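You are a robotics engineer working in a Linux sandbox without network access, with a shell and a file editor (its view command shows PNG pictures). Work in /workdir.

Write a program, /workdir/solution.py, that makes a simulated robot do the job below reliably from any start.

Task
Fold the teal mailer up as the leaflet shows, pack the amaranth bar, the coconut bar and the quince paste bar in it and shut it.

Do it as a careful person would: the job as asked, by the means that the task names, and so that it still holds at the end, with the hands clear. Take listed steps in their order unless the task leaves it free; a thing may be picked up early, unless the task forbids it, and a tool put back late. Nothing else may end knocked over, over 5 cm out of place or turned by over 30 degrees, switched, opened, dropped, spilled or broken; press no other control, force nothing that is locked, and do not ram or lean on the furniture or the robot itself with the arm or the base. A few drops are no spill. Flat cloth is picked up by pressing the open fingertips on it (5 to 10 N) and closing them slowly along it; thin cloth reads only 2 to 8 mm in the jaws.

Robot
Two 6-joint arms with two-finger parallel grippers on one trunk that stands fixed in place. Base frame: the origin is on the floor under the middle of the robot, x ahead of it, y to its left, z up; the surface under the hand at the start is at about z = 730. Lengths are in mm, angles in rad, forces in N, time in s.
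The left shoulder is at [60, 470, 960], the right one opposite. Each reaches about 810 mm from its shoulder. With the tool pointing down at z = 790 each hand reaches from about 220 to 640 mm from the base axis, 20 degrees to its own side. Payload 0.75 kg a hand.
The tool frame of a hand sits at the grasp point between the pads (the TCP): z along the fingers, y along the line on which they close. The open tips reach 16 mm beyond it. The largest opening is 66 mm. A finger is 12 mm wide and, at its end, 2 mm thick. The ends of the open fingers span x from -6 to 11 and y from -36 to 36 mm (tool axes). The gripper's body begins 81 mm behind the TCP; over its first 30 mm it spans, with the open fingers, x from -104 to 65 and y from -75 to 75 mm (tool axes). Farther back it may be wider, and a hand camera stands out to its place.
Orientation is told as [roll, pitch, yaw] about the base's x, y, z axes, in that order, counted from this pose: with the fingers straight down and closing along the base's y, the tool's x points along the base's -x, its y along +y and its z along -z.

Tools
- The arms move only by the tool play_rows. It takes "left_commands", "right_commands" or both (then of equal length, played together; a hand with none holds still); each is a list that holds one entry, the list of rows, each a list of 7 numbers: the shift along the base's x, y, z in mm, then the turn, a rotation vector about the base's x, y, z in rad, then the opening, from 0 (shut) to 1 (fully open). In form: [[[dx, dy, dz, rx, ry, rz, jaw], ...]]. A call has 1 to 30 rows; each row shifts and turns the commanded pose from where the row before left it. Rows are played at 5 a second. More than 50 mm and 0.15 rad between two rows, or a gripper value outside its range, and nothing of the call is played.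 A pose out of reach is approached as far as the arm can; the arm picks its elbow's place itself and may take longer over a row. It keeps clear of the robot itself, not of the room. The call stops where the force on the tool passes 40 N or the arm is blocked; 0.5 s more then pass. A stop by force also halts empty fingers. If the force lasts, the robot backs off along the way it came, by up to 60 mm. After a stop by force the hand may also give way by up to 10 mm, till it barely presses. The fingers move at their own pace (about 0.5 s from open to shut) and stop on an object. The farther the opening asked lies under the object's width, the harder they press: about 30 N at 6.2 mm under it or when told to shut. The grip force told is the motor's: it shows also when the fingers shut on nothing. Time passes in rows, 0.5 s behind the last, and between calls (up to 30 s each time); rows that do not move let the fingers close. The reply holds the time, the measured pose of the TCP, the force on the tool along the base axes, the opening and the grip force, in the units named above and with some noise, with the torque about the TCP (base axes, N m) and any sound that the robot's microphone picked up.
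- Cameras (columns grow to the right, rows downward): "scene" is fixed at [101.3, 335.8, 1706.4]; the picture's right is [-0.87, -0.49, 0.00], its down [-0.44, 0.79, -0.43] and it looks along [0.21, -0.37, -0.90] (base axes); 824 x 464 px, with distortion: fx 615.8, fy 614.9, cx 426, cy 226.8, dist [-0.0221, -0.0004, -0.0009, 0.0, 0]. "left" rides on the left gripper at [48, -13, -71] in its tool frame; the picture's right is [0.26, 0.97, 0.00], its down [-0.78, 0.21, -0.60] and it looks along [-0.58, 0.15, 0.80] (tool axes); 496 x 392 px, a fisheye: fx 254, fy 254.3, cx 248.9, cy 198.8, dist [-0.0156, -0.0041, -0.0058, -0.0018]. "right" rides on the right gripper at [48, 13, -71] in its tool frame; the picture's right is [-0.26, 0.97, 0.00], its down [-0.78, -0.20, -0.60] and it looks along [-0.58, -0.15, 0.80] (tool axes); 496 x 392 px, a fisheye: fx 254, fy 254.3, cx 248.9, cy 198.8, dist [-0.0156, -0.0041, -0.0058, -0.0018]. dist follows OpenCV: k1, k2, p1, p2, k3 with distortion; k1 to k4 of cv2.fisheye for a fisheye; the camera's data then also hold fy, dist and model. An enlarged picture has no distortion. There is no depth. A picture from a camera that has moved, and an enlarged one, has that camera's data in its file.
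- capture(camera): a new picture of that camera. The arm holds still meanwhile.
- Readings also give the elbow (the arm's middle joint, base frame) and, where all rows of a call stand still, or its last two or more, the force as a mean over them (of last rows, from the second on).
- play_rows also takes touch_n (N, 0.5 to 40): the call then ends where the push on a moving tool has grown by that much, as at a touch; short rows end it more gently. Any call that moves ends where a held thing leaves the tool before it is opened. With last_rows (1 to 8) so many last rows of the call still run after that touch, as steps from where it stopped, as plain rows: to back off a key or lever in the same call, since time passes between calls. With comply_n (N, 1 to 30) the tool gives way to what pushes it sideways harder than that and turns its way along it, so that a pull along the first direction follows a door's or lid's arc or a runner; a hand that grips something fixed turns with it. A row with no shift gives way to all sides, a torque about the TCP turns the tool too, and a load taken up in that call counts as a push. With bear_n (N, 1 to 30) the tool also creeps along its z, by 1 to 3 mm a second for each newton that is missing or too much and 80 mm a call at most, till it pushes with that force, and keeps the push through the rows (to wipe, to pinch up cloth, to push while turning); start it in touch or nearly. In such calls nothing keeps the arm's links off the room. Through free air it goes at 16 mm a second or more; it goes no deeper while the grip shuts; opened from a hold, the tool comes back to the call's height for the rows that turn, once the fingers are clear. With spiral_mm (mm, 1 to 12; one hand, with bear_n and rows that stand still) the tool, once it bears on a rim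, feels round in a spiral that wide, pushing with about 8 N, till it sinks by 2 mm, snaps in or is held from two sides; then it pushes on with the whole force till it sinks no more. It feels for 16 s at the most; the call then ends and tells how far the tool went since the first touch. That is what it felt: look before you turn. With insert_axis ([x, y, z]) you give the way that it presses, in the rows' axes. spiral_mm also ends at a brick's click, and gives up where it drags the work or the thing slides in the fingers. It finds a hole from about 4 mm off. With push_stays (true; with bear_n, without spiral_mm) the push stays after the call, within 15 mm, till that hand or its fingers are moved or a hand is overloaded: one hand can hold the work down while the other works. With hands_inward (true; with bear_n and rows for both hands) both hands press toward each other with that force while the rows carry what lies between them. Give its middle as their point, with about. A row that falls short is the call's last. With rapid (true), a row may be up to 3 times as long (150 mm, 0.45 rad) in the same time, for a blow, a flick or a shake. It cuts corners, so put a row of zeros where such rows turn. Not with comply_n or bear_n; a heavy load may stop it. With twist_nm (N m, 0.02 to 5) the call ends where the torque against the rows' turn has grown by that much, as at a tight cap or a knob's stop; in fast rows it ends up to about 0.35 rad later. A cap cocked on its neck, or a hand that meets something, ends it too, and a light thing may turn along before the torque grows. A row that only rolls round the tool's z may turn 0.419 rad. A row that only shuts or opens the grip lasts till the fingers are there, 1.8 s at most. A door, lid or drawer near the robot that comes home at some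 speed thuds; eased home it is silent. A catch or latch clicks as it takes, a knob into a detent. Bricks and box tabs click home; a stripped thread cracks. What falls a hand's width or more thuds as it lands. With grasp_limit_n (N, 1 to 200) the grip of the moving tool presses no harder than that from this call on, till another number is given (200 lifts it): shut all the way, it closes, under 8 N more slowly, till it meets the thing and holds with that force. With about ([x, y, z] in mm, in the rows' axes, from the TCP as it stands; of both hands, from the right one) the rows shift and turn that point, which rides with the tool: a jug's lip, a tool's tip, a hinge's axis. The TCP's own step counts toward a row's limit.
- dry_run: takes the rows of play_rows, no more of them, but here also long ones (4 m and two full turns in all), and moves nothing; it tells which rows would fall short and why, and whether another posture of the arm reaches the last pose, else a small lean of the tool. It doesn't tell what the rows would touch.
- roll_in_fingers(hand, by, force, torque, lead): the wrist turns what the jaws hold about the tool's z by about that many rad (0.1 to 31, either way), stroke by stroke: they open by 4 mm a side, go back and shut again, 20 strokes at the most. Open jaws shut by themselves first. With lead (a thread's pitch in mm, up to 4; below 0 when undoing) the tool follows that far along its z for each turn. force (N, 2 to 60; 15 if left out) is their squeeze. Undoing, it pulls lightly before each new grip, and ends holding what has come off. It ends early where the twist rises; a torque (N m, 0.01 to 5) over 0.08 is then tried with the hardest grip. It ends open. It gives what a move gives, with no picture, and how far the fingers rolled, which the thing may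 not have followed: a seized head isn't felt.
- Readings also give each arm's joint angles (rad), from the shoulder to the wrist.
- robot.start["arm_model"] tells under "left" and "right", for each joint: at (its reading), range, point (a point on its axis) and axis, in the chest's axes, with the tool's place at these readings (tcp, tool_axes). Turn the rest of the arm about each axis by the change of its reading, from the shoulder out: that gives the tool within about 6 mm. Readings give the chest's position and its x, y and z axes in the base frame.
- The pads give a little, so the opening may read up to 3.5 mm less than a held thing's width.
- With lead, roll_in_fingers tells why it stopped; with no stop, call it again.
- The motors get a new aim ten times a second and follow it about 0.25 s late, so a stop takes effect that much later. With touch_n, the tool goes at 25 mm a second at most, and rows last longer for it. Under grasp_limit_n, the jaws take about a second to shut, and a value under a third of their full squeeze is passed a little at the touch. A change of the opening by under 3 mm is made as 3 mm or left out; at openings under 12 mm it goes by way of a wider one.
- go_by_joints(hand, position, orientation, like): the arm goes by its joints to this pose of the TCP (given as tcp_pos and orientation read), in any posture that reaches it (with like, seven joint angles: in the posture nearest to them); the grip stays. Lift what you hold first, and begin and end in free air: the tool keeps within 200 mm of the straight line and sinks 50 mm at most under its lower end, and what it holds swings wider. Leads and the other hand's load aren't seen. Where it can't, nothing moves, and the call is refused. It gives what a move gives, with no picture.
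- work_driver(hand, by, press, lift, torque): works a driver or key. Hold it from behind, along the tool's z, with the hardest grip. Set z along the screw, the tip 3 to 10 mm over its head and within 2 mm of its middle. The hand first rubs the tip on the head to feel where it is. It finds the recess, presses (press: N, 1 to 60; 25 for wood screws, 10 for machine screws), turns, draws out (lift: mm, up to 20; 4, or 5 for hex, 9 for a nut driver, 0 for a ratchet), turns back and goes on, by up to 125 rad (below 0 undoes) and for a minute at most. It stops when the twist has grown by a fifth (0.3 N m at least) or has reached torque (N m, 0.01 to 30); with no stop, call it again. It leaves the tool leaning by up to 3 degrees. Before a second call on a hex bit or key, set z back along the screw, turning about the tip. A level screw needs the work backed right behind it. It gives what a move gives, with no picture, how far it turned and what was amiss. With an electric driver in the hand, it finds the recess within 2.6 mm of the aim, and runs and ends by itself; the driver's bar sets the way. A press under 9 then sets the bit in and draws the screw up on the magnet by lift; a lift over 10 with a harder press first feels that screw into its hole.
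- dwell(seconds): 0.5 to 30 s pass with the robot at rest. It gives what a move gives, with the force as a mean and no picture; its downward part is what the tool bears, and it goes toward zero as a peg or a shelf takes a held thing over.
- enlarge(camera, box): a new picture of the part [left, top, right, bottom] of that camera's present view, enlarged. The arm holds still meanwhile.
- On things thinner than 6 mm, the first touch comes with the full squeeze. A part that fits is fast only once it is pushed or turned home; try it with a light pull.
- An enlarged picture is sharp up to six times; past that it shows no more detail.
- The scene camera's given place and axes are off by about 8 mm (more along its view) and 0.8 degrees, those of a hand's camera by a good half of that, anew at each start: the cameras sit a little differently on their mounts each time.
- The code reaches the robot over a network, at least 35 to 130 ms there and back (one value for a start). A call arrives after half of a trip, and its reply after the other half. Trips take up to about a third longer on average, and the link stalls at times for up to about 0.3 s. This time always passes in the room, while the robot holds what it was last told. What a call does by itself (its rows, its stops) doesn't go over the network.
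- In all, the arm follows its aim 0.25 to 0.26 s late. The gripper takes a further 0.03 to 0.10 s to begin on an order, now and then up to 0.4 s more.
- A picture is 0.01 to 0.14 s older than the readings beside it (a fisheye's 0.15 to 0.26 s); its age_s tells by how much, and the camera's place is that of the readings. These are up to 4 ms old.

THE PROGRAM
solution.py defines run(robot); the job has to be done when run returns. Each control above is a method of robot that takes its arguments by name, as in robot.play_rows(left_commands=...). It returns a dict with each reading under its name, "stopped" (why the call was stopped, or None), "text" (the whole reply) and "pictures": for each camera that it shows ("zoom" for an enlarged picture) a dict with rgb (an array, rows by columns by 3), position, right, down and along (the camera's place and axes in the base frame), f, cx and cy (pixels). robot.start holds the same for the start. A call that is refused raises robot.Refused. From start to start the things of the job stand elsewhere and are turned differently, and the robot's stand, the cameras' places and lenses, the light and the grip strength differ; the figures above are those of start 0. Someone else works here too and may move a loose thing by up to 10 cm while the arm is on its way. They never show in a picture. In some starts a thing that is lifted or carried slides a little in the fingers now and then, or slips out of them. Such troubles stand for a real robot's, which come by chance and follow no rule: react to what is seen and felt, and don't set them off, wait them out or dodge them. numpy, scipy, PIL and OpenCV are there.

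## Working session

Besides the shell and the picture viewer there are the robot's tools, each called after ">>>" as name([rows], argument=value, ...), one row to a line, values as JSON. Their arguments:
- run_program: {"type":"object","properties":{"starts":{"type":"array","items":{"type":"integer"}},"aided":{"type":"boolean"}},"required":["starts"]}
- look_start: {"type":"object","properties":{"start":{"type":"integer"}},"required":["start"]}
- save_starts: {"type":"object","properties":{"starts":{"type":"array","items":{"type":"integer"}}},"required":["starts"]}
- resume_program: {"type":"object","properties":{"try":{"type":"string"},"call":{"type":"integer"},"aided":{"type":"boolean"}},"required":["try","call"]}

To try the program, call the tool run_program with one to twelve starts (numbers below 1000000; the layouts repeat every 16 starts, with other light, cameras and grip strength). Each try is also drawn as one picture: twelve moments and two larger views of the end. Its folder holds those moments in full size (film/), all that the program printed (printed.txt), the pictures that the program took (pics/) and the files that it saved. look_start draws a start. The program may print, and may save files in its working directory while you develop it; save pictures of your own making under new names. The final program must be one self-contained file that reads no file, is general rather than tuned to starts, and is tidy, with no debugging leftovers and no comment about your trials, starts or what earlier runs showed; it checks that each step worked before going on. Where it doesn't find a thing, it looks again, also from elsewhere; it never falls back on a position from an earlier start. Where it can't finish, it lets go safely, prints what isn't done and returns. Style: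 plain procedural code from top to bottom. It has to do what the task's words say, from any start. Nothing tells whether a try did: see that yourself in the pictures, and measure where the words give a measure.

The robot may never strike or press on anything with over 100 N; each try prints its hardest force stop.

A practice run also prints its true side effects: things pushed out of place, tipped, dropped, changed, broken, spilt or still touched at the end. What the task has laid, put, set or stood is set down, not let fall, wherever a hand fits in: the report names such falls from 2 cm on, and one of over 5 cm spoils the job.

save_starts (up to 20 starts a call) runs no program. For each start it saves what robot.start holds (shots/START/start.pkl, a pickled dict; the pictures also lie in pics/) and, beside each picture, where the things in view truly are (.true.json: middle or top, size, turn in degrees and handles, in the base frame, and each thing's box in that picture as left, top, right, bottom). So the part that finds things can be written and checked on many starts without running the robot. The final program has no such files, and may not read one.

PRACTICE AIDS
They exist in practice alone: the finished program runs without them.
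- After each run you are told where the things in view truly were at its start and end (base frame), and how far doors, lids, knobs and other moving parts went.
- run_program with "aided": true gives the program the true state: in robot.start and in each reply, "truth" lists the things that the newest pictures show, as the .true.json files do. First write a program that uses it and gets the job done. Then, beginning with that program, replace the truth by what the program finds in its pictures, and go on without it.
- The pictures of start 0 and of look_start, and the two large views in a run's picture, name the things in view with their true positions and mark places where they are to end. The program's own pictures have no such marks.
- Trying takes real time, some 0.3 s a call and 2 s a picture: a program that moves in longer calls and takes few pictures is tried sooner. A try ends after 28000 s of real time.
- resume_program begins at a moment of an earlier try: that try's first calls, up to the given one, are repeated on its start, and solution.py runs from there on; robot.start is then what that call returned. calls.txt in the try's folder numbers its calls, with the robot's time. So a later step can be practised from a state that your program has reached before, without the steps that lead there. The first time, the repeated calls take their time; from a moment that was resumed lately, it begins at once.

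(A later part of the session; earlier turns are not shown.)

>>> run_program(starts=[86,88,90,91,105,99,100,96,97,103,106,110], aided=true)

```text
start 86: the program ran to its end; ended at 1130 s after 574 calls; force stops 0; side effects: none; picture: runs/072_start86/film.png
truly, at the start (base frame, mm): teal mailer middle [335.0, -59.0, 731.0], turned -71.0 degrees; amaranth bar middle [461.0, 186.0, 738.0], turned 88.0 degrees; teal mailer inside top [339.0, -57.0, 733.0], turned -71.0 degrees; coconut bar middle [308.0, 216.0, 738.0], turned -100.0 degrees; quince paste bar middle [589.0, 168.0, 738.0], turned 136.0 degrees; teal mailer front wall middle [259.0, -85.0, 731.0], turned to 0.0 degrees (shut 90.0, open 0.0); teal mailer left front ear middle [227.0, 12.0, 731.0], turned to -0.0 degrees (shut 90.0, open 0.0); teal mailer left outer wall middle [299.0, 48.0, 731.0], turned to -0.0 degrees (shut 90.0, open 0.0); teal mailer right front ear middle [294.0, -181.0, 731.0], turned to -0.0 degrees (shut 90.0, open 0.0); teal mailer back wall middle [412.0, -32.0, 731.0], turned to -0.0 degrees (shut 90.0, open 0.0); teal mailer right outer wall middle [372.0, -166.0, 731.0], turned to -0.0 degrees (shut 90.0, open 0.0); teal mailer left wall top middle [288.0, 79.0, 731.0], turned to -0.0 degrees (shut 90.0, open 0.0); teal mailer left back ear middle [377.0, 64.0, 731.0], turned to 0.0 degrees (shut 90.0, open 0.0); teal mailer right wall top middle [383.0, -197.0, 731.0], turned to -0.0 degrees (shut 90.0, open 0.0); teal mailer left inner wall middle [278.0, 109.0, 731.0], turned to -0.0 degrees (shut 90.0, open 0.0); teal mailer right back ear middle [444.0, -130.0, 731.0], turned to 0.0 degrees (shut 90.0, open 0.0)
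truly, at the end (base frame, mm): teal mailer middle [377.0, -36.0, 731.0], turned -89.0 degrees; amaranth bar middle [375.0, -37.0, 741.0], turned 91.0 degrees; teal mailer inside top [381.0, -36.0, 733.0], turned -89.0 degrees; coconut bar middle [377.0, -35.0, 773.0], turned -90.0 degrees; quince paste bar middle [377.0, -34.0, 757.0], turned 91.0 degrees; folded t-shirt middle [383.0, -385.0, 761.0], turned -89.0 degrees; folded t-shirt middle [375.0, -393.0, 740.0], turned -91.0 degrees; teal mailer right wall top middle [378.0, -116.0, 791.0], turned to 84.0 degrees (shut 90.0, open 0.0); teal mailer left wall top middle [376.0, 45.0, 791.0], turned to 85.2 degrees (shut 90.0, open 0.0); teal mailer right outer wall middle [378.0, -119.0, 761.0], turned to 89.6 degrees (shut 90.0, open 0.0); teal mailer right front ear middle [348.0, -116.0, 760.0], turned to 89.4 degrees (shut 90.0, open 0.0); teal mailer right inner wall middle [378.0, -112.0, 763.0], turned to 95.3 degrees (shut 90.0, open 0.0); teal mailer right lid wing middle [379.0, -105.0, 767.0], turned to 96.1 degrees (shut 90.0, open 0.0); teal mailer right back ear middle [406.0, -115.0, 759.0], turned to 89.5 degrees (shut 90.0, open 0.0); teal mailer left outer wall middle [376.0, 48.0, 761.0], turned to 89.5 degrees (shut 90.0, open 0.0); teal mailer left front ear middle [346.0, 44.0, 760.0], turned to 89.4 degrees (shut 90.0, open 0.0)
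truly, parts that move: teal mailer front wall turns from 90 (shut) to 0 (open) degrees: 0 at the start, 0 to 140 on the way, 89.2 at the end; teal mailer left front ear turns from 90 (shut) to 0 (open) degrees: -0 at the start, -10.7 to 147 on the way, 89.4 at the end; teal mailer left outer wall turns from 90 (shut) to 0 (open) degrees: -0 at the start, -0 to 90.7 on the way, 89.5 at the end; teal mailer right front ear turns from 90 (shut) to 0 (open) degrees: -0 at the start, -10.7 to 148.4 on the way, 89.4 at the end; teal mailer back wall turns from 90 (shut) to 0 (open) degrees: -0 at the start, -0 to 93.8 on the way, 91.2 at the end; teal mailer right outer wall turns from 90 (shut) to 0 (open) degrees: -0 at the start, -0 to 90.5 on the way, 89.6 at the end; teal mailer left wall top turns from 90 (shut) to 0 (open) degrees: -0 at the start, -0.1 to 95.2 on the way, 85.2 at the end; teal mailer left back ear turns from 90 (shut) to 0 (open) degrees: 0 at the start, -8.5 to 154.6 on the way, 89.5 at the end

start 88: the program ran to its end; ended at 906 s after 468 calls; force stops 0; side effects: gift box front is still touched; gift box right inner is still touched; picture: runs/072_start88/film.png
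truly, at the start (base frame, mm): teal mailer middle [353.0, -95.0, 731.0], turned -106.0 degrees; amaranth bar middle [435.0, 161.0, 738.0], turned -10.0 degrees; teal mailer inside top [357.0, -96.0, 733.0], turned -106.0 degrees; coconut bar middle [302.0, 189.0, 738.0], turned 3.0 degrees; quince paste bar middle [572.0, 83.0, 738.0], turned -107.0 degrees; teal mailer front wall middle [276.0, -74.0, 731.0], turned to 0.0 degrees (shut 90.0, open 0.0); teal mailer left inner wall middle [401.0, 76.0, 731.0], turned to -0.0 degrees (shut 90.0, open 0.0); teal mailer left front ear middle [304.0, 25.0, 731.0], turned to -0.0 degrees (shut 90.0, open 0.0); teal mailer right front ear middle [249.0, -173.0, 731.0], turned to -0.0 degrees (shut 90.0, open 0.0); teal mailer left wall top middle [393.0, 45.0, 731.0], turned to -0.0 degrees (shut 90.0, open 0.0); teal mailer left outer wall middle [384.0, 14.0, 731.0], turned to -0.0 degrees (shut 90.0, open 0.0); teal mailer right outer wall middle [323.0, -204.0, 731.0], turned to -0.0 degrees (shut 90.0, open 0.0); teal mailer back wall middle [432.0, -117.0, 731.0], turned to -0.0 degrees (shut 90.0, open 0.0); teal mailer right wall top middle [314.0, -236.0, 731.0], turned to -0.0 degrees (shut 90.0, open 0.0); teal mailer left back ear middle [458.0, -18.0, 731.0], turned to 0.0 degrees (shut 90.0, open 0.0); teal mailer right back ear middle [403.0, -215.0, 731.0], turned to 0.0 degrees (shut 90.0, open 0.0)
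truly, at the end (base frame, mm): teal mailer middle [371.0, 46.0, 732.0], turned -94.0 degrees; amaranth bar middle [446.0, 204.0, 738.0], turned 0.0 degrees; teal mailer inside top [375.0, 46.0, 733.0], turned -94.0 degrees; coconut bar middle [653.0, 203.0, 738.0], turned 0.0 degrees; quince paste bar middle [547.0, 200.0, 738.0], turned 1.0 degrees; teal mailer right front ear middle [336.0, -33.0, 760.0], turned to 88.4 degrees (shut 90.0, open 0.0); teal mailer right wall top middle [365.0, -47.0, 793.0], turned to 38.7 degrees (shut 90.0, open 0.0); teal mailer right inner wall middle [367.0, -19.0, 784.0], turned to 85.6 degrees (shut 90.0, open 0.0); teal mailer right outer wall middle [365.0, -43.0, 761.0], turned to 78.9 degrees (shut 90.0, open 0.0); teal mailer front wall middle [319.0, 49.0, 761.0], turned to 89.0 degrees (shut 90.0, open 0.0); teal mailer left front ear middle [346.0, 127.0, 761.0], turned to 89.4 degrees (shut 90.0, open 0.0); teal mailer left wall top middle [376.0, 126.0, 792.0], turned to 84.9 degrees (shut 90.0, open 0.0); teal mailer right back ear middle [395.0, -36.0, 760.0], turned to 88.4 degrees (shut 90.0, open 0.0); teal mailer left inner wall middle [375.0, 122.0, 763.0], turned to 94.4 degrees (shut 90.0, open 0.0); teal mailer left outer wall middle [376.0, 129.0, 762.0], turned to 89.5 degrees (shut 90.0, open 0.0); teal mailer left back ear middle [405.0, 124.0, 761.0], turned to 89.4 degrees (shut 90.0, open 0.0)
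truly, parts that move: teal mailer front wall turns from 90 (shut) to 0 (open) degrees: 0 at the start, 0 to 139 on the way, 89 at the end; teal mailer left inner wall turns from 90 (shut) to 0 (open) degrees: -0 at the start, -0 to 114.4 on the way, 94.4 at the end; teal mailer left front ear turns from 90 (shut) to 0 (open) degrees: -0 at the start, -8.7 to 144.7 on the way, 89.4 at the end; teal mailer right front ear turns from 90 (shut) to 0 (open) degrees: -0 at the start, -8.7 to 151.5 on the way, 88.4 at the end; teal mailer left wall top turns from 90 (shut) to 0 (open) degrees: -0 at the start, -0.1 to 86.4 on the way, 84.9 at the end; teal mailer left outer wall turns from 90 (shut) to 0 (open) degrees: -0 at the start, -0 to 90.7 on the way, 89.5 at the end; teal mailer right outer wall turns from 90 (shut) to 0 (open) degrees: -0 at the start, -0 to 90.5 on the way, 78.9 at the end; teal mailer back wall turns from 90 (shut) to 0 (open) degrees: -0 at the start, -0 to 93.9 on the way, 88.9 at the end
roll the right side over: a move was cut short (out of reach)
roll the right side over: a move was cut short (out of reach)
roll the right side over: a move was cut short (out of reach)
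roll the right side over: a move was cut short (out of reach)
roll the right side over: a move was cut short (out of reach)

start 90: the program ran to its end; ended at 1297 s after 662 calls; force stops 0; side effects: none; picture: runs/072_start90/film.png
truly, at the start (base frame, mm): teal mailer middle [424.0, -62.0, 731.0], turned 160.0 degrees; amaranth bar middle [550.0, 112.0, 738.0], turned -71.0 degrees; teal mailer inside top [423.0, -66.0, 733.0], turned 160.0 degrees; coconut bar middle [402.0, 129.0, 738.0], turned 141.0 degrees; quince paste bar middle [631.0, 82.0, 738.0], turned 107.0 degrees; teal mailer right back ear middle [301.0, -102.0, 731.0], turned to 0.0 degrees (shut 90.0, open 0.0); teal mailer right lid wing middle [281.0, -181.0, 731.0], turned to 0.0 degrees (shut 90.0, open 0.0); teal mailer back wall middle [397.0, -139.0, 731.0], turned to -0.0 degrees (shut 90.0, open 0.0); teal mailer lid middle [369.0, -213.0, 731.0], turned to -0.0 degrees (shut 90.0, open 0.0); teal mailer right outer wall middle [318.0, -23.0, 731.0], turned to -0.0 degrees (shut 90.0, open 0.0); teal mailer right wall top middle [288.0, -12.0, 731.0], turned to -0.0 degrees (shut 90.0, open 0.0); teal mailer tuck flap middle [343.0, -284.0, 731.0], turned to -0.0 degrees (shut 90.0, open 0.0); teal mailer right inner wall middle [258.0, -1.0, 731.0], turned to -0.0 degrees (shut 90.0, open 0.0); teal mailer right front ear middle [356.0, 48.0, 731.0], turned to -0.0 degrees (shut 90.0, open 0.0); teal mailer left lid wing middle [457.0, -245.0, 731.0], turned to 0.0 degrees (shut 90.0, open 0.0); teal mailer left back ear middle [493.0, -172.0, 731.0], turned to 0.0 degrees (shut 90.0, open 0.0)
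truly, at the end (base frame, mm): teal mailer middle [367.0, -29.0, 732.0], turned -88.0 degrees; amaranth bar middle [367.0, -31.0, 757.0], turned -88.0 degrees; teal mailer inside top [371.0, -29.0, 733.0], turned -88.0 degrees; coconut bar middle [364.0, -31.0, 741.0], turned 92.0 degrees; quince paste bar middle [362.0, -26.0, 773.0], turned 92.0 degrees; folded t-shirt middle [383.0, -485.0, 761.0], turned -89.0 degrees; teal mailer right wall top middle [370.0, -109.0, 791.0], turned to 83.3 degrees (shut 90.0, open 0.0); teal mailer left wall top middle [365.0, 51.0, 790.0], turned to 94.9 degrees (shut 90.0, open 0.0); folded t-shirt middle [375.0, -493.0, 740.0], turned -91.0 degrees; teal mailer right outer wall middle [370.0, -113.0, 761.0], turned to 89.6 degrees (shut 90.0, open 0.0); teal mailer right front ear middle [341.0, -110.0, 760.0], turned to 89.4 degrees (shut 90.0, open 0.0); teal mailer left outer wall middle [365.0, 54.0, 761.0], turned to 89.6 degrees (shut 90.0, open 0.0); teal mailer right inner wall middle [370.0, -106.0, 763.0], turned to 95.9 degrees (shut 90.0, open 0.0); teal mailer left front ear middle [335.0, 50.0, 760.0], turned to 89.4 degrees (shut 90.0, open 0.0); teal mailer right lid wing middle [371.0, -98.0, 767.0], turned to 98.7 degrees (shut 90.0, open 0.0); teal mailer left inner wall middle [365.0, 47.0, 761.0], turned to 84.4 degrees (shut 90.0, open 0.0)
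truly, parts that move: teal mailer right back ear turns from 90 (shut) to 0 (open) degrees: 0 at the start, -1.1 to 146.8 on the way, 89.5 at the end; teal mailer right lid wing turns from 90 (shut) to 0 (open) degrees: 0 at the start, 0 to 164.9 on the way, 98.7 at the end; teal mailer back wall turns from 90 (shut) to 0 (open) degrees: -0 at the start, -0 to 94.5 on the way, 91.2 at the end; teal mailer lid turns from 90 (shut) to 0 (open) degrees: -0 at the start, -81.4 to 91.4 on the way, 91.2 at the end; teal mailer right outer wall turns from 90 (shut) to 0 (open) degrees: -0 at the start, -0.1 to 90.5 on the way, 89.6 at the end; teal mailer right wall top turns from 90 (shut) to 0 (open) degrees: -0 at the start, -0.3 to 98.6 on the way, 83.3 at the end; teal mailer tuck flap turns from 90 (shut) to 0 (open) degrees: -0 at the start, -0 to 141 on the way, 88.4 at the end; teal mailer right inner wall turns from 90 (shut) to 0 (open) degrees: -0 at the start, -0 to 109.5 on the way, 95.9 at the end

start 91: the program ran to its end; ended at 1218 s after 607 calls; force stops 0; side effects: none; picture: runs/072_start91/film.png
truly, at the start (base frame, mm): teal mailer middle [365.0, -45.0, 731.0], turned -114.0 degrees; amaranth bar middle [546.0, 122.0, 738.0], turned -85.0 degrees; teal mailer inside top [369.0, -46.0, 733.0], turned -114.0 degrees; coconut bar middle [341.0, 176.0, 738.0], turned -9.0 degrees; quince paste bar middle [637.0, 127.0, 738.0], turned 133.0 degrees; teal mailer left inner wall middle [439.0, 117.0, 731.0], turned to -0.0 degrees (shut 90.0, open 0.0); teal mailer left front ear middle [335.0, 81.0, 731.0], turned to -0.0 degrees (shut 90.0, open 0.0); teal mailer left wall top middle [426.0, 88.0, 731.0], turned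 to -0.0 degrees (shut 90.0, open 0.0); teal mailer left outer wall middle [412.0, 58.0, 731.0], turned to -0.0 degrees (shut 90.0, open 0.0); teal mailer right outer wall middle [319.0, -148.0, 731.0], turned to -0.0 degrees (shut 90.0, open 0.0); teal mailer right wall top middle [305.0, -178.0, 731.0], turned to -0.0 degrees (shut 90.0, open 0.0); teal mailer right back ear middle [395.0, -171.0, 731.0], turned to 0.0 degrees (shut 90.0, open 0.0); teal mailer right front ear middle [250.0, -105.0, 731.0], turned to -0.0 degrees (shut 90.0, open 0.0); teal mailer back wall middle [439.0, -78.0, 731.0], turned to -0.0 degrees (shut 90.0, open 0.0); teal mailer right inner wall middle [292.0, -207.0, 731.0], turned to -0.0 degrees (shut 90.0, open 0.0); teal mailer front wall middle [292.0, -11.0, 731.0], turned to 0.0 degrees (shut 90.0, open 0.0)
truly, at the end (base frame, mm): teal mailer middle [382.0, -32.0, 731.0], turned -90.0 degrees; amaranth bar middle [378.0, -31.0, 741.0], turned -90.0 degrees; teal mailer inside top [386.0, -32.0, 733.0], turned -90.0 degrees; coconut bar middle [379.0, -35.0, 757.0], turned -89.0 degrees; quince paste bar middle [379.0, -30.0, 773.0], turned 90.0 degrees; folded t-shirt middle [433.0, -435.0, 761.0], turned -89.0 degrees; teal mailer right wall top middle [382.0, -112.0, 791.0], turned to 80.9 degrees (shut 90.0, open 0.0); folded t-shirt middle [425.0, -443.0, 740.0], turned -91.0 degrees; teal mailer left wall top middle [381.0, 48.0, 791.0], turned to 82.7 degrees (shut 90.0, open 0.0); teal mailer right outer wall middle [382.0, -116.0, 761.0], turned to 89.6 degrees (shut 90.0, open 0.0); teal mailer right front ear middle [353.0, -113.0, 760.0], turned to 89.4 degrees (shut 90.0, open 0.0); teal mailer right inner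 wall middle [382.0, -109.0, 763.0], turned to 98.3 degrees (shut 90.0, open 0.0); teal mailer right lid wing middle [383.0, -102.0, 767.0], turned to 96.1 degrees (shut 90.0, open 0.0); teal mailer right back ear middle [410.0, -112.0, 759.0], turned to 89.5 degrees (shut 90.0, open 0.0); teal mailer left outer wall middle [381.0, 51.0, 761.0], turned to 89.6 degrees (shut 90.0, open 0.0); teal mailer left front ear middle [352.0, 48.0, 760.0], turned to 89.4 degrees (shut 90.0, open 0.0)
truly, parts that move: teal mailer left inner wall turns from 90 (shut) to 0 (open) degrees: -0 at the start, -0 to 109.9 on the way, 96.6 at the end; teal mailer left front ear turns from 90 (shut) to 0 (open) degrees: -0 at the start, -9.4 to 145.5 on the way, 89.4 at the end; teal mailer left wall top turns from 90 (shut) to 0 (open) degrees: -0 at the start, -0.1 to 91.5 on the way, 82.7 at the end; teal mailer left outer wall turns from 90 (shut) to 0 (open) degrees: -0 at the start, -0 to 90.7 on the way, 89.6 at the end; teal mailer right outer wall turns from 90 (shut) to 0 (open) degrees: -0 at the start, -0 to 90.5 on the way, 89.6 at the end; teal mailer right wall top turns from 90 (shut) to 0 (open) degrees: -0 at the start, -0.5 to 98.6 on the way, 80.9 at the end; teal mailer right back ear turns from 90 (shut) to 0 (open) degrees: 0 at the start, -1.1 to 148.1 on the way, 89.5 at the end; teal mailer right front ear turns from 90 (shut) to 0 (open) degrees: -0 at the start, -9.4 to 150 on the way, 89.4 at the end

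start 105: the program ran to its end; ended at 1398 s after 723 calls; force stops 0; side effects: none; picture: runs/072_start105/film.png
truly, at the start (base frame, mm): teal mailer middle [394.0, -193.0, 731.0], turned -84.0 degrees; amaranth bar middle [535.0, 47.0, 738.0], turned 80.0 degrees; teal mailer inside top [398.0, -193.0, 733.0], turned -84.0 degrees; coconut bar middle [418.0, 49.0, 738.0], turned -9.0 degrees; quince paste bar middle [642.0, 87.0, 738.0], turned 117.0 degrees; teal mailer back wall middle [474.0, -185.0, 731.0], turned to -0.0 degrees (shut 90.0, open 0.0); teal mailer right outer wall middle [406.0, -306.0, 731.0], turned to -0.0 degrees (shut 90.0, open 0.0); teal mailer right back ear middle [484.0, -287.0, 731.0], turned to 0.0 degrees (shut 90.0, open 0.0); teal mailer right wall top middle [409.0, -338.0, 731.0], turned to -0.0 degrees (shut 90.0, open 0.0); teal mailer front wall middle [314.0, -202.0, 731.0], turned to 0.0 degrees (shut 90.0, open 0.0); teal mailer right front ear middle [325.0, -304.0, 731.0], turned to -0.0 degrees (shut 90.0, open 0.0); teal mailer right inner wall middle [413.0, -370.0, 731.0], turned to -0.0 degrees (shut 90.0, open 0.0); teal mailer lid middle [553.0, -176.0, 731.0], turned to -0.0 degrees (shut 90.0, open 0.0); teal mailer right lid wing middle [563.0, -269.0, 731.0], turned to 0.0 degrees (shut 90.0, open 0.0); teal mailer left back ear middle [462.0, -83.0, 731.0], turned to 0.0 degrees (shut 90.0, open 0.0); teal mailer left outer wall middle [382.0, -81.0, 731.0], turned to -0.0 degrees (shut 90.0, open 0.0)
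truly, at the end (base frame, mm): teal mailer middle [376.0, -34.0, 731.0], turned -90.0 degrees; amaranth bar middle [374.0, -30.0, 741.0], turned 91.0 degrees; teal mailer inside top [380.0, -34.0, 733.0], turned -90.0 degrees; coconut bar middle [375.0, -33.0, 757.0], turned -90.0 degrees; quince paste bar middle [375.0, -33.0, 773.0], turned 91.0 degrees; teal mailer right wall top middle [376.0, -115.0, 791.0], turned to 82.9 degrees (shut 90.0, open 0.0); folded t-shirt middle [433.0, -485.0, 761.0], turned -89.0 degrees; teal mailer left wall top middle [376.0, 46.0, 791.0], turned to 82.3 degrees (shut 90.0, open 0.0); teal mailer right outer wall middle [376.0, -118.0, 761.0], turned to 89.6 degrees (shut 90.0, open 0.0); teal mailer right front ear middle [347.0, -114.0, 760.0], turned to 89.4 degrees (shut 90.0, open 0.0); teal mailer right inner wall middle [376.0, -111.0, 763.0], turned to 96.4 degrees (shut 90.0, open 0.0); teal mailer right lid wing middle [377.0, -103.0, 767.0], turned to 98.8 degrees (shut 90.0, open 0.0); folded t-shirt middle [425.0, -493.0, 740.0], turned -91.0 degrees; teal mailer left outer wall middle [376.0, 49.0, 761.0], turned to 89.6 degrees (shut 90.0, open 0.0); teal mailer right back ear middle [405.0, -114.0, 759.0], turned to 89.5 degrees (shut 90.0, open 0.0); teal mailer left front ear middle [347.0, 46.0, 760.0], turned to 89.4 degrees (shut 90.0, open 0.0)
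truly, parts that move: teal mailer back wall turns from 90 (shut) to 0 (open) degrees: -0 at the start, -0 to 94.4 on the way, 91.2 at the end; teal mailer right outer wall turns from 90 (shut) to 0 (open) degrees: -0 at the start, -0 to 90.5 on the way, 89.6 at the end; teal mailer right back ear turns from 90 (shut) to 0 (open) degrees: 0 at the start, -1.2 to 148 on the way, 89.5 at the end; teal mailer right wall top turns from 90 (shut) to 0 (open) degrees: -0 at the start, -0.1 to 98.6 on the way, 82.9 at the end; teal mailer front wall turns from 90 (shut) to 0 (open) degrees: 0 at the start, 0 to 140.7 on the way, 89.2 at the end; teal mailer right front ear turns from 90 (shut) to 0 (open) degrees: -0 at the start, -12.2 to 152.9 on the way, 89.4 at the end; teal mailer right inner wall turns from 90 (shut) to 0 (open) degrees: -0 at the start, -0 to 109 on the way, 96.4 at the end; teal mailer lid turns from 90 (shut) to 0 (open) degrees: -0 at the start, -81.7 to 91.4 on the way, 91.2 at the end
pack the second bar: the coconut bar has been moved

start 99: the program ran to its end; ended at 1135 s after 588 calls; force stops 0; side effects: none; picture: runs/072_start99/film.png
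truly, at the start (base frame, mm): teal mailer middle [348.0, -111.0, 731.0], turned -68.0 degrees; amaranth bar middle [469.0, 162.0, 738.0], turned -83.0 degrees; teal mailer inside top [352.0, -110.0, 733.0], turned -68.0 degrees; coconut bar middle [371.0, 143.0, 738.0], turned 134.0 degrees; quince paste bar middle [570.0, 153.0, 738.0], turned 21.0 degrees; teal mailer right outer wall middle [391.0, -216.0, 731.0], turned to -0.0 degrees (shut 90.0, open 0.0); teal mailer right back ear middle [461.0, -176.0, 731.0], turned to 0.0 degrees (shut 90.0, open 0.0); teal mailer right wall top middle [404.0, -246.0, 731.0], turned to -0.0 degrees (shut 90.0, open 0.0); teal mailer back wall middle [424.0, -80.0, 731.0], turned to -0.0 degrees (shut 90.0, open 0.0); teal mailer right front ear middle [314.0, -236.0, 731.0], turned to -0.0 degrees (shut 90.0, open 0.0); teal mailer front wall middle [274.0, -142.0, 731.0], turned to 0.0 degrees (shut 90.0, open 0.0); teal mailer right inner wall middle [416.0, -276.0, 731.0], turned to -0.0 degrees (shut 90.0, open 0.0); teal mailer left inner wall middle [281.0, 54.0, 731.0], turned to -0.0 degrees (shut 90.0, open 0.0); teal mailer left back ear middle [383.0, 14.0, 731.0], turned to 0.0 degrees (shut 90.0, open 0.0); teal mailer left lid wing middle [462.0, 36.0, 731.0], turned to 0.0 degrees (shut 90.0, open 0.0); teal mailer right lid wing middle [533.0, -137.0, 731.0], turned to 0.0 degrees (shut 90.0, open 0.0)
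truly, at the end (base frame, mm): teal mailer middle [375.0, -33.0, 731.0], turned -88.0 degrees; amaranth bar middle [372.0, -32.0, 773.0], turned -88.0 degrees; teal mailer inside top [379.0, -33.0, 733.0], turned -88.0 degrees; coconut bar middle [370.0, -29.0, 757.0], turned 93.0 degrees; quince paste bar middle [369.0, -31.0, 741.0], turned -87.0 degrees; folded t-shirt middle [383.0, -435.0, 761.0], turned -89.0 degrees; folded t-shirt middle [375.0, -443.0, 740.0], turned -91.0 degrees; teal mailer right wall top middle [377.0, -113.0, 791.0], turned to 79.9 degrees (shut 90.0, open 0.0); teal mailer left wall top middle [372.0, 47.0, 790.0], turned to 93.5 degrees (shut 90.0, open 0.0); teal mailer right outer wall middle [377.0, -116.0, 761.0], turned to 89.6 degrees (shut 90.0, open 0.0); teal mailer right front ear middle [348.0, -114.0, 760.0], turned to 89.5 degrees (shut 90.0, open 0.0); teal mailer right inner wall middle [377.0, -109.0, 763.0], turned to 99.3 degrees (shut 90.0, open 0.0); teal mailer right lid wing middle [378.0, -102.0, 767.0], turned to 96.9 degrees (shut 90.0, open 0.0); teal mailer right back ear middle [406.0, -112.0, 759.0], turned to 89.5 degrees (shut 90.0, open 0.0); teal mailer left outer wall middle [372.0, 51.0, 761.0], turned to 89.5 degrees (shut 90.0, open 0.0); teal mailer left front ear middle [342.0, 46.0, 760.0], turned to 89.4 degrees (shut 90.0, open 0.0)
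truly, parts that move: teal mailer right outer wall turns from 90 (shut) to 0 (open) degrees: -0 at the start, -0 to 90.5 on the way, 89.6 at the end; teal mailer right back ear turns from 90 (shut) to 0 (open) degrees: 0 at the start, -1.2 to 147.8 on the way, 89.5 at the end; teal mailer right wall top turns from 90 (shut) to 0 (open) degrees: -0 at the start, -0.1 to 81.2 on the way, 79.9 at the end; teal mailer back wall turns from 90 (shut) to 0 (open) degrees: -0 at the start, -0 to 93.2 on the way, 91.2 at the end; teal mailer right front ear turns from 90 (shut) to 0 (open) degrees: -0 at the start, -10 to 155.2 on the way, 89.5 at the end; teal mailer front wall turns from 90 (shut) to 0 (open) degrees: 0 at the start, 0 to 139.6 on the way, 89.2 at the end; teal mailer right inner wall turns from 90 (shut) to 0 (open) degrees: -0 at the start, -0 to 110.1 on the way, 99.3 at the end; teal mailer left inner wall turns from 90 (shut) to 0 (open) degrees: -0 at the start, -0 to 110.9 on the way, 85.7 at the end
make room on the table: the coconut bar has been moved

start 100: the program ran to its end; ended at 19 s after 27 calls; force stops 0; side effects: none; picture: runs/072_start100/film.png
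truly, at the start (base frame, mm): teal mailer middle [347.0, -99.0, 731.0], turned -66.0 degrees; amaranth bar middle [437.0, 149.0, 738.0], turned -96.0 degrees; teal mailer inside top [350.0, -97.0, 733.0], turned -66.0 degrees; coconut bar middle [350.0, 193.0, 738.0], turned 164.0 degrees; quince paste bar middle [604.0, 192.0, 738.0], turned -162.0 degrees; teal mailer left inner wall middle [275.0, 64.0, 731.0], turned to -0.0 degrees (shut 90.0, open 0.0); teal mailer left wall top middle [288.0, 35.0, 731.0], turned to -0.0 degrees (shut 90.0, open 0.0); teal mailer left back ear middle [378.0, 27.0, 731.0], turned to 0.0 degrees (shut 90.0, open 0.0); teal mailer left outer wall middle [301.0, 5.0, 731.0], turned to -0.0 degrees (shut 90.0, open 0.0); teal mailer left lid wing middle [456.0, 52.0, 731.0], turned to 0.0 degrees (shut 90.0, open 0.0); teal mailer front wall middle [273.0, -131.0, 731.0], turned to 0.0 degrees (shut 90.0, open 0.0); teal mailer left front ear middle [233.0, -37.0, 731.0], turned to -0.0 degrees (shut 90.0, open 0.0); teal mailer back wall middle [421.0, -66.0, 731.0], turned to -0.0 degrees (shut 90.0, open 0.0); teal mailer right front ear middle [315.0, -224.0, 731.0], turned to -0.0 degrees (shut 90.0, open 0.0); teal mailer lid middle [493.0, -34.0, 731.0], turned to -0.0 degrees (shut 90.0, open 0.0); teal mailer right outer wall middle [393.0, -202.0, 731.0], turned to -0.0 degrees (shut 90.0, open 0.0)
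truly, at the end (base frame, mm): teal mailer middle [347.0, -99.0, 731.0], turned -66.0 degrees; amaranth bar middle [437.0, 149.0, 738.0], turned -96.0 degrees; teal mailer inside top [350.0, -97.0, 733.0], turned -66.0 degrees; coconut bar middle [350.0, 193.0, 738.0], turned 164.0 degrees; quince paste bar middle [604.0, 192.0, 738.0], turned -162.0 degrees; folded t-shirt middle [383.0, -435.0, 761.0], turned -89.0 degrees; teal mailer right inner wall middle [419.0, -261.0, 731.0], turned to -0.0 degrees (shut 90.0, open 0.0); teal mailer right wall top middle [406.0, -232.0, 731.0], turned to -0.0 degrees (shut 90.0, open 0.0); teal mailer right front ear middle [315.0, -224.0, 731.0], turned to -0.0 degrees (shut 90.0, open 0.0); folded t-shirt middle [375.0, -443.0, 740.0], turned -91.0 degrees; teal mailer right outer wall middle [393.0, -202.0, 731.0], turned to -0.0 degrees (shut 90.0, open 0.0); teal mailer right back ear middle [461.0, -160.0, 731.0], turned to 0.0 degrees (shut 90.0, open 0.0); teal mailer front wall middle [273.0, -131.0, 731.0], turned to 0.0 degrees (shut 90.0, open 0.0); teal mailer left inner wall middle [275.0, 64.0, 731.0], turned to -0.0 degrees (shut 90.0, open 0.0); teal mailer left lid wing middle [456.0, 52.0, 731.0], turned to 0.0 degrees (shut 90.0, open 0.0); teal mailer left back ear middle [378.0, 27.0, 731.0], turned to 0.0 degrees (shut 90.0, open 0.0)
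truly, parts that move: teal mailer left inner wall turns from 90 (shut) to 0 (open) degrees: -0 at the start, -0 to -0 on the way, -0 at the end; teal mailer left wall top turns from 90 (shut) to 0 (open) degrees: -0 at the start, -0 to -0 on the way, -0 at the end; teal mailer left back ear turns from 90 (shut) to 0 (open) degrees: 0 at the start, 0 to 0 on the way, 0 at the end; teal mailer left outer wall turns from 90 (shut) to 0 (open) degrees: -0 at the start, -0 to -0 on the way, -0 at the end; teal mailer left lid wing turns from 90 (shut) to 0 (open) degrees: 0 at the start, 0 to 0 on the way, 0 at the end; teal mailer front wall turns from 90 (shut) to 0 (open) degrees: 0 at the start, 0 to 0 on the way, 0 at the end; teal mailer left front ear turns from 90 (shut) to 0 (open) degrees: -0 at the start, -0 to -0 on the way, -0 at the end; teal mailer back wall turns from 90 (shut) to 0 (open) degrees: -0 at the start, -0 to -0 on the way, -0 at the end
find the mailer: the flat mailer is not to be seen
find the mailer: the flat mailer is not to be seen
find the mailer: the flat mailer is not to be seen
find the mailer: the flat mailer is not to be seen
find the mailer: the flat mailer is not to be seen

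start 96: the program ran to its end; ended at 1285 s after 648 calls; force stops 0; side effects: none; picture: runs/072_start96/film.png
truly, at the start (base frame, mm): teal mailer middle [243.0, -29.0, 731.0], turned -93.0 degrees; amaranth bar middle [468.0, 235.0, 738.0], turned 36.0 degrees; teal mailer inside top [247.0, -29.0, 733.0], turned -93.0 degrees; coconut bar middle [345.0, 233.0, 738.0], turned -76.0 degrees; quince paste bar middle [437.0, 146.0, 738.0], turned -8.0 degrees; teal mailer back wall middle [324.0, -33.0, 731.0], turned to -0.0 degrees (shut 90.0, open 0.0); teal mailer right back ear middle [317.0, -136.0, 731.0], turned to 0.0 degrees (shut 90.0, open 0.0); teal mailer right outer wall middle [237.0, -142.0, 731.0], turned to -0.0 degrees (shut 90.0, open 0.0); teal mailer lid middle [404.0, -38.0, 731.0], turned to -0.0 degrees (shut 90.0, open 0.0); teal mailer right lid wing middle [399.0, -131.0, 731.0], turned to 0.0 degrees (shut 90.0, open 0.0); teal mailer right wall top middle [236.0, -175.0, 731.0], turned to -0.0 degrees (shut 90.0, open 0.0); teal mailer left back ear middle [328.0, 69.0, 731.0], turned to 0.0 degrees (shut 90.0, open 0.0); teal mailer front wall middle [163.0, -25.0, 731.0], turned to -0.0 degrees (shut 90.0, open 0.0); teal mailer left outer wall middle [249.0, 84.0, 731.0], turned to -0.0 degrees (shut 90.0, open 0.0); teal mailer right front ear middle [158.0, -127.0, 731.0], turned to -0.0 degrees (shut 90.0, open 0.0); teal mailer left inner wall middle [253.0, 148.0, 731.0], turned to -0.0 degrees (shut 90.0, open 0.0)
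truly, at the end (base frame, mm): teal mailer middle [381.0, -24.0, 732.0], turned -89.0 degrees; amaranth bar middle [378.0, -24.0, 757.0], turned -89.0 degrees; teal mailer inside top [385.0, -24.0, 733.0], turned -89.0 degrees; coconut bar middle [379.0, -22.0, 773.0], turned -88.0 degrees; quince paste bar middle [377.0, -22.0, 741.0], turned -88.0 degrees; folded t-shirt middle [333.0, -385.0, 761.0], turned -89.0 degrees; folded t-shirt middle [325.0, -393.0, 740.0], turned -91.0 degrees; teal mailer left wall top middle [379.0, 56.0, 790.0], turned to 94.9 degrees (shut 90.0, open 0.0); teal mailer right wall top middle [383.0, -105.0, 791.0], turned to 86.7 degrees (shut 90.0, open 0.0); teal mailer left outer wall middle [379.0, 59.0, 761.0], turned to 89.6 degrees (shut 90.0, open 0.0); teal mailer right outer wall middle [383.0, -108.0, 761.0], turned to 89.5 degrees (shut 90.0, open 0.0); teal mailer left front ear middle [350.0, 55.0, 760.0], turned to 89.4 degrees (shut 90.0, open 0.0); teal mailer right front ear middle [353.0, -105.0, 760.0], turned to 89.4 degrees (shut 90.0, open 0.0); teal mailer left inner wall middle [379.0, 52.0, 761.0], turned to 84.4 degrees (shut 90.0, open 0.0); teal mailer right inner wall middle [383.0, -101.0, 762.0], turned to 92.6 degrees (shut 90.0, open 0.0); teal mailer left lid wing middle [380.0, 46.0, 767.0], turned to 94.8 degrees (shut 90.0, open 0.0)
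truly, parts that move: teal mailer back wall turns from 90 (shut) to 0 (open) degrees: -0 at the start, -0 to 94.3 on the way, 91.2 at the end; teal mailer right back ear turns from 90 (shut) to 0 (open) degrees: 0 at the start, -1.2 to 146.7 on the way, 89.4 at the end; teal mailer right outer wall turns from 90 (shut) to 0 (open) degrees: -0 at the start, -0 to 90.5 on the way, 89.5 at the end; teal mailer lid turns from 90 (shut) to 0 (open) degrees: -0 at the start, -84 to 91.4 on the way, 91.3 at the end; teal mailer right lid wing turns from 90 (shut) to 0 (open) degrees: 0 at the start, 0 to 158.4 on the way, 94.7 at the end; teal mailer right wall top turns from 90 (shut) to 0 (open) degrees: -0 at the start, -0.1 to 98.5 on the way, 86.7 at the end; teal mailer left back ear turns from 90 (shut) to 0 (open) degrees: 0 at the start, -7.8 to 155 on the way, 89.5 at the end; teal mailer front wall turns from 90 (shut) to 0 (open) degrees: -0 at the start, -0 to 139.6 on the way, 89.2 at the end

start 97: the program ran to its end; ended at 1371 s after 697 calls; force stops 0; side effects: none; picture: runs/072_start97/film.png
truly, at the start (base frame, mm): teal mailer middle [412.0, -172.0, 731.0], turned -144.0 degrees; amaranth bar middle [414.0, 87.0, 738.0], turned -7.0 degrees; teal mailer inside top [414.0, -175.0, 733.0], turned -144.0 degrees; coconut bar middle [298.0, 120.0, 738.0], turned 11.0 degrees; quince paste bar middle [559.0, 105.0, 738.0], turned -37.0 degrees; teal mailer front wall middle [365.0, -106.0, 731.0], turned to 0.0 degrees (shut 90.0, open 0.0); teal mailer right outer wall middle [320.0, -238.0, 731.0], turned to -0.0 degrees (shut 90.0, open 0.0); teal mailer right front ear middle [282.0, -167.0, 731.0], turned to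 -0.0 degrees (shut 90.0, open 0.0); teal mailer back wall middle [459.0, -238.0, 731.0], turned to -0.0 degrees (shut 90.0, open 0.0); teal mailer right wall top middle [294.0, -257.0, 731.0], turned to -0.0 degrees (shut 90.0, open 0.0); teal mailer right back ear middle [375.0, -296.0, 731.0], turned to 0.0 degrees (shut 90.0, open 0.0); teal mailer right inner wall middle [268.0, -276.0, 731.0], turned to -0.0 degrees (shut 90.0, open 0.0); teal mailer left outer wall middle [504.0, -106.0, 731.0], turned to -0.0 degrees (shut 90.0, open 0.0); teal mailer left front ear middle [448.0, -47.0, 731.0], turned to -0.0 degrees (shut 90.0, open 0.0); teal mailer left back ear middle [542.0, -176.0, 731.0], turned to 0.0 degrees (shut 90.0, open 0.0); teal mailer lid middle [506.0, -302.0, 731.0], turned to -0.0 degrees (shut 90.0, open 0.0)
truly, at the end (base frame, mm): teal mailer middle [374.0, -42.0, 731.0], turned -90.0 degrees; amaranth bar middle [373.0, -42.0, 773.0], turned -90.0 degrees; teal mailer inside top [378.0, -42.0, 733.0], turned -90.0 degrees; coconut bar middle [371.0, -41.0, 757.0], turned -90.0 degrees; quince paste bar middle [371.0, -42.0, 741.0], turned -90.0 degrees; teal mailer right wall top middle [373.0, -122.0, 791.0], turned to 81.2 degrees (shut 90.0, open 0.0); folded t-shirt middle [383.0, -485.0, 761.0], turned -89.0 degrees; teal mailer right outer wall middle [373.0, -126.0, 761.0], turned to 89.6 degrees (shut 90.0, open 0.0); teal mailer left wall top middle [375.0, 38.0, 790.0], turned to 94.8 degrees (shut 90.0, open 0.0); folded t-shirt middle [375.0, -493.0, 740.0], turned -91.0 degrees; teal mailer right front ear middle [344.0, -122.0, 760.0], turned to 89.4 degrees (shut 90.0, open 0.0); teal mailer right inner wall middle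 [373.0, -119.0, 763.0], turned to 98.0 degrees (shut 90.0, open 0.0); teal mailer right lid wing middle [375.0, -112.0, 767.0], turned to 96.4 degrees (shut 90.0, open 0.0); teal mailer left outer wall middle [375.0, 41.0, 761.0], turned to 89.6 degrees (shut 90.0, open 0.0); teal mailer left front ear middle [345.0, 38.0, 760.0], turned to 89.4 degrees (shut 90.0, open 0.0); teal mailer left lid wing middle [376.0, 30.0, 767.0], turned to 89.0 degrees (shut 90.0, open 0.0)
truly, parts that move: teal mailer front wall turns from 90 (shut) to 0 (open) degrees: 0 at the start, 0 to 140.6 on the way, 89.2 at the end; teal mailer right outer wall turns from 90 (shut) to 0 (open) degrees: -0 at the start, -0 to 90.5 on the way, 89.6 at the end; teal mailer right front ear turns from 90 (shut) to 0 (open) degrees: -0 at the start, -12 to 148.1 on the way, 89.4 at the end; teal mailer back wall turns from 90 (shut) to 0 (open) degrees: -0 at the start, -0 to 93 on the way, 91.2 at the end; teal mailer right wall top turns from 90 (shut) to 0 (open) degrees: -0 at the start, -0.7 to 98.7 on the way, 81.2 at the end; teal mailer right back ear turns from 90 (shut) to 0 (open) degrees: 0 at the start, -1.2 to 149.1 on the way, 89.5 at the end; teal mailer right inner wall turns from 90 (shut) to 0 (open) degrees: -0 at the start, -0 to 109.3 on the way, 98 at the end; teal mailer left outer wall turns from 90 (shut) to 0 (open) degrees: -0 at the start, -0 to 90.6 on the way, 89.6 at the end
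shut the lid: the right camera does not see the mailer as it should lie

start 103: the program ran to its end; ended at 1205 s after 610 calls; force stops 0; side effects: none; picture: runs/072_start103/film.png
truly, at the start (base frame, mm): teal mailer middle [331.0, -114.0, 731.0], turned -60.0 degrees; amaranth bar middle [432.0, 159.0, 738.0], turned -179.0 degrees; teal mailer inside top [334.0, -112.0, 733.0], turned -60.0 degrees; coconut bar middle [312.0, 124.0, 738.0], turned -46.0 degrees; quince paste bar middle [577.0, 141.0, 738.0], turned -154.0 degrees; teal mailer right outer wall middle [388.0, -212.0, 731.0], turned to -0.0 degrees (shut 90.0, open 0.0); teal mailer right back ear middle [451.0, -163.0, 731.0], turned to 0.0 degrees (shut 90.0, open 0.0); teal mailer back wall middle [401.0, -73.0, 731.0], turned to -0.0 degrees (shut 90.0, open 0.0); teal mailer right wall top middle [404.0, -240.0, 731.0], turned to -0.0 degrees (shut 90.0, open 0.0); teal mailer right front ear middle [313.0, -243.0, 731.0], turned to -0.0 degrees (shut 90.0, open 0.0); teal mailer front wall middle [261.0, -155.0, 731.0], turned to 0.0 degrees (shut 90.0, open 0.0); teal mailer right inner wall middle [420.0, -268.0, 731.0], turned to -0.0 degrees (shut 90.0, open 0.0); teal mailer right lid wing middle [517.0, -114.0, 731.0], turned to 0.0 degrees (shut 90.0, open 0.0); teal mailer lid middle [470.0, -34.0, 731.0], turned to -0.0 degrees (shut 90.0, open 0.0); teal mailer left back ear middle [348.0, 14.0, 731.0], turned to 0.0 degrees (shut 90.0, open 0.0); teal mailer left outer wall middle [274.0, -16.0, 731.0], turned to -0.0 degrees (shut 90.0, open 0.0)
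truly, at the end (base frame, mm): teal mailer middle [375.0, -39.0, 732.0], turned -90.0 degrees; amaranth bar middle [371.0, -39.0, 773.0], turned 90.0 degrees; teal mailer inside top [379.0, -39.0, 733.0], turned -90.0 degrees; coconut bar middle [370.0, -37.0, 757.0], turned -90.0 degrees; quince paste bar middle [370.0, -37.0, 741.0], turned 91.0 degrees; folded t-shirt middle [383.0, -435.0, 761.0], turned -89.0 degrees; folded t-shirt middle [375.0, -443.0, 740.0], turned -91.0 degrees; teal mailer right wall top middle [374.0, -119.0, 791.0], turned to 81.1 degrees (shut 90.0, open 0.0); teal mailer left wall top middle [375.0, 41.0, 790.0], turned to 94.9 degrees (shut 90.0, open 0.0); teal mailer right outer wall middle [374.0, -123.0, 761.0], turned to 89.6 degrees (shut 90.0, open 0.0); teal mailer right front ear middle [345.0, -119.0, 760.0], turned to 89.4 degrees (shut 90.0, open 0.0); teal mailer right inner wall middle [374.0, -116.0, 763.0], turned to 98.1 degrees (shut 90.0, open 0.0); teal mailer left outer wall middle [375.0, 44.0, 761.0], turned to 89.6 degrees (shut 90.0, open 0.0); teal mailer right lid wing middle [375.0, -109.0, 767.0], turned to 95.3 degrees (shut 90.0, open 0.0); teal mailer left front ear middle [346.0, 41.0, 760.0], turned to 89.4 degrees (shut 90.0, open 0.0); teal mailer right back ear middle [403.0, -120.0, 759.0], turned to 89.5 degrees (shut 90.0, open 0.0)
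truly, parts that move: teal mailer right outer wall turns from 90 (shut) to 0 (open) degrees: -0 at the start, -0 to 90.4 on the way, 89.6 at the end; teal mailer right back ear turns from 90 (shut) to 0 (open) degrees: 0 at the start, -1.2 to 145.5 on the way, 89.5 at the end; teal mailer back wall turns from 90 (shut) to 0 (open) degrees: -0 at the start, -0 to 94.6 on the way, 91.2 at the end; teal mailer right wall top turns from 90 (shut) to 0 (open) degrees: -0 at the start, -0.1 to 99.5 on the way, 81.1 at the end; teal mailer right front ear turns from 90 (shut) to 0 (open) degrees: -0 at the start, -10.3 to 147.5 on the way, 89.4 at the end; teal mailer front wall turns from 90 (shut) to 0 (open) degrees: 0 at the start, 0 to 139.8 on the way, 89.2 at the end; teal mailer right inner wall turns from 90 (shut) to 0 (open) degrees: -0 at the start, -0 to 108.7 on the way, 98.1 at the end; teal mailer right lid wing turns from 90 (shut) to 0 (open) degrees: 0 at the start, 0 to 159.5 on the way, 95.3 at the end
pack the third bar: the amaranth bar has been moved

start 106: the program ran to its end; ended at 1253 s after 644 calls; force stops 0; side effects: none; picture: runs/072_start106/film.png
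truly, at the start (base frame, mm): teal mailer middle [424.0, -62.0, 731.0], turned 160.0 degrees; amaranth bar middle [550.0, 112.0, 738.0], turned -71.0 degrees; teal mailer inside top [423.0, -66.0, 733.0], turned 160.0 degrees; coconut bar middle [402.0, 129.0, 738.0], turned 141.0 degrees; quince paste bar middle [631.0, 82.0, 738.0], turned 107.0 degrees; teal mailer right back ear middle [301.0, -102.0, 731.0], turned to 0.0 degrees (shut 90.0, open 0.0); teal mailer back wall middle [397.0, -139.0, 731.0], turned to -0.0 degrees (shut 90.0, open 0.0); teal mailer right lid wing middle [281.0, -181.0, 731.0], turned to 0.0 degrees (shut 90.0, open 0.0); teal mailer lid middle [369.0, -213.0, 731.0], turned to -0.0 degrees (shut 90.0, open 0.0); teal mailer right outer wall middle [318.0, -23.0, 731.0], turned to -0.0 degrees (shut 90.0, open 0.0); teal mailer right wall top middle [288.0, -12.0, 731.0], turned to -0.0 degrees (shut 90.0, open 0.0); teal mailer right inner wall middle [258.0, -1.0, 731.0], turned to -0.0 degrees (shut 90.0, open 0.0); teal mailer tuck flap middle [343.0, -284.0, 731.0], turned to -0.0 degrees (shut 90.0, open 0.0); teal mailer left back ear middle [493.0, -172.0, 731.0], turned to 0.0 degrees (shut 90.0, open 0.0); teal mailer left lid wing middle [457.0, -245.0, 731.0], turned to 0.0 degrees (shut 90.0, open 0.0); teal mailer right front ear middle [356.0, 48.0, 731.0], turned to -0.0 degrees (shut 90.0, open 0.0)
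truly, at the end (base frame, mm): teal mailer middle [372.0, -34.0, 732.0], turned -89.0 degrees; amaranth bar middle [370.0, -39.0, 757.0], turned -89.0 degrees; teal mailer inside top [376.0, -34.0, 733.0], turned -89.0 degrees; coconut bar middle [368.0, -34.0, 741.0], turned 91.0 degrees; quince paste bar middle [372.0, -36.0, 773.0], turned 91.0 degrees; folded t-shirt middle [383.0, -485.0, 761.0], turned -89.0 degrees; teal mailer right wall top middle [373.0, -115.0, 791.0], turned to 81.1 degrees (shut 90.0, open 0.0); teal mailer left wall top middle [371.0, 46.0, 790.0], turned to 94.9 degrees (shut 90.0, open 0.0); folded t-shirt middle [375.0, -493.0, 740.0], turned -91.0 degrees; teal mailer right outer wall middle [373.0, -118.0, 761.0], turned to 89.6 degrees (shut 90.0, open 0.0); teal mailer right front ear middle [343.0, -115.0, 760.0], turned to 89.4 degrees (shut 90.0, open 0.0); teal mailer right inner wall middle [373.0, -111.0, 763.0], turned to 98.1 degrees (shut 90.0, open 0.0); teal mailer right lid wing middle [374.0, -104.0, 767.0], turned to 96.4 degrees (shut 90.0, open 0.0); teal mailer right back ear middle [401.0, -114.0, 759.0], turned to 89.5 degrees (shut 90.0, open 0.0); teal mailer left outer wall middle [371.0, 49.0, 761.0], turned to 89.6 degrees (shut 90.0, open 0.0); teal mailer left front ear middle [341.0, 45.0, 760.0], turned to 89.4 degrees (shut 90.0, open 0.0)
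truly, parts that move: teal mailer right back ear turns from 90 (shut) to 0 (open) degrees: 0 at the start, -1.1 to 148.7 on the way, 89.5 at the end; teal mailer back wall turns from 90 (shut) to 0 (open) degrees: -0 at the start, -0 to 94 on the way, 91.2 at the end; teal mailer right lid wing turns from 90 (shut) to 0 (open) degrees: 0 at the start, 0 to 161.8 on the way, 96.4 at the end; teal mailer lid turns from 90 (shut) to 0 (open) degrees: -0 at the start, -78.7 to 91.4 on the way, 91.3 at the end; teal mailer right outer wall turns from 90 (shut) to 0 (open) degrees: -0 at the start, -0 to 90.5 on the way, 89.6 at the end; teal mailer right wall top turns from 90 (shut) to 0 (open) degrees: -0 at the start, -0.5 to 98.7 on the way, 81.1 at the end; teal mailer right inner wall turns from 90 (shut) to 0 (open) degrees: -0 at the start, -0 to 109.1 on the way, 98.1 at the end; teal mailer tuck flap turns from 90 (shut) to 0 (open) degrees: -0 at the start, -0 to 138.3 on the way, 88.3 at the end

start 110: the program ran to its end; ended at 1291 s after 680 calls; force stops 0; side effects: none; picture: runs/072_start110/film.png
truly, at the start (base frame, mm): teal mailer middle [438.0, -93.0, 731.0], turned -130.0 degrees; amaranth bar middle [334.0, 78.0, 738.0], turned -100.0 degrees; teal mailer inside top [441.0, -96.0, 733.0], turned -130.0 degrees; coconut bar middle [259.0, 122.0, 738.0], turned 108.0 degrees; quince paste bar middle [597.0, 139.0, 738.0], turned 160.0 degrees; teal mailer right front ear middle [311.0, -120.0, 731.0], turned to -0.0 degrees (shut 90.0, open 0.0); teal mailer right outer wall middle [365.0, -180.0, 731.0], turned to -0.0 degrees (shut 90.0, open 0.0); teal mailer right wall top middle [344.0, -205.0, 731.0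], turned to -0.0 degrees (shut 90.0, open 0.0); teal mailer right inner wall middle [323.0, -229.0, 731.0], turned to -0.0 degrees (shut 90.0, open 0.0); teal mailer front wall middle [376.0, -41.0, 731.0], turned to 0.0 degrees (shut 90.0, open 0.0); teal mailer right back ear middle [433.0, -223.0, 731.0], turned to 0.0 degrees (shut 90.0, open 0.0); teal mailer left front ear middle [443.0, 36.0, 731.0], turned to -0.0 degrees (shut 90.0, open 0.0); teal mailer back wall middle [500.0, -146.0, 731.0], turned to -0.0 degrees (shut 90.0, open 0.0); teal mailer right lid wing middle [500.0, -268.0, 731.0], turned to 0.0 degrees (shut 90.0, open 0.0); teal mailer left outer wall middle [511.0, -7.0, 731.0], turned to -0.0 degrees (shut 90.0, open 0.0); teal mailer lid middle [561.0, -197.0, 731.0], turned to -0.0 degrees (shut 90.0, open 0.0)
truly, at the end (base frame, mm): teal mailer middle [370.0, -26.0, 732.0], turned -89.0 degrees; amaranth bar middle [366.0, -29.0, 757.0], turned -89.0 degrees; teal mailer inside top [374.0, -25.0, 733.0], turned -89.0 degrees; coconut bar middle [366.0, -29.0, 741.0], turned 92.0 degrees; quince paste bar middle [369.0, -26.0, 773.0], turned 91.0 degrees; folded t-shirt middle [383.0, -485.0, 761.0], turned -89.0 degrees; teal mailer right wall top middle [372.0, -106.0, 791.0], turned to 82.3 degrees (shut 90.0, open 0.0); teal mailer left wall top middle [368.0, 55.0, 790.0], turned to 94.9 degrees (shut 90.0, open 0.0); folded t-shirt middle [375.0, -493.0, 740.0], turned -91.0 degrees; teal mailer right outer wall middle [372.0, -109.0, 761.0], turned to 89.6 degrees (shut 90.0, open 0.0); teal mailer right front ear middle [342.0, -106.0, 760.0], turned to 89.4 degrees (shut 90.0, open 0.0); teal mailer right inner wall middle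 [372.0, -102.0, 763.0], turned to 96.9 degrees (shut 90.0, open 0.0); teal mailer left outer wall middle [368.0, 58.0, 761.0], turned to 89.6 degrees (shut 90.0, open 0.0); teal mailer right lid wing middle [373.0, -95.0, 767.0], turned to 96.2 degrees (shut 90.0, open 0.0); teal mailer left front ear middle [339.0, 54.0, 760.0], turned to 89.4 degrees (shut 90.0, open 0.0); teal mailer right back ear middle [400.0, -105.0, 759.0], turned to 89.5 degrees (shut 90.0, open 0.0)
truly, parts that move: teal mailer right front ear turns from 90 (shut) to 0 (open) degrees: -0 at the start, -7.7 to 146.7 on the way, 89.4 at the end; teal mailer right outer wall turns from 90 (shut) to 0 (open) degrees: -0 at the start, -0 to 90.5 on the way, 89.6 at the end; teal mailer right wall top turns from 90 (shut) to 0 (open) degrees: -0 at the start, -0.8 to 98.5 on the way, 82.3 at the end; teal mailer right inner wall turns from 90 (shut) to 0 (open) degrees: -0 at the start, -0.1 to 108.7 on the way, 96.9 at the end; teal mailer front wall turns from 90 (shut) to 0 (open) degrees: 0 at the start, 0 to 138.5 on the way, 89.2 at the end; teal mailer right back ear turns from 90 (shut) to 0 (open) degrees: 0 at the start, -1.2 to 147.7 on the way, 89.5 at the end; teal mailer left front ear turns from 90 (shut) to 0 (open) degrees: -0 at the start, -7.7 to 150.7 on the way, 89.4 at the end; teal mailer back wall turns from 90 (shut) to 0 (open) degrees: -0 at the start, -0 to 94.2 on the way, 91.2 at the end
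make room on the table: a move was cut short (stopped in row 5 (left hand): the held thing left the tool; the commanded pose is now the measured one)
make room on the table: a move was cut short (stopped in row 9 (left hand): the held thing left the tool; the commanded pose is now the measured one)
```

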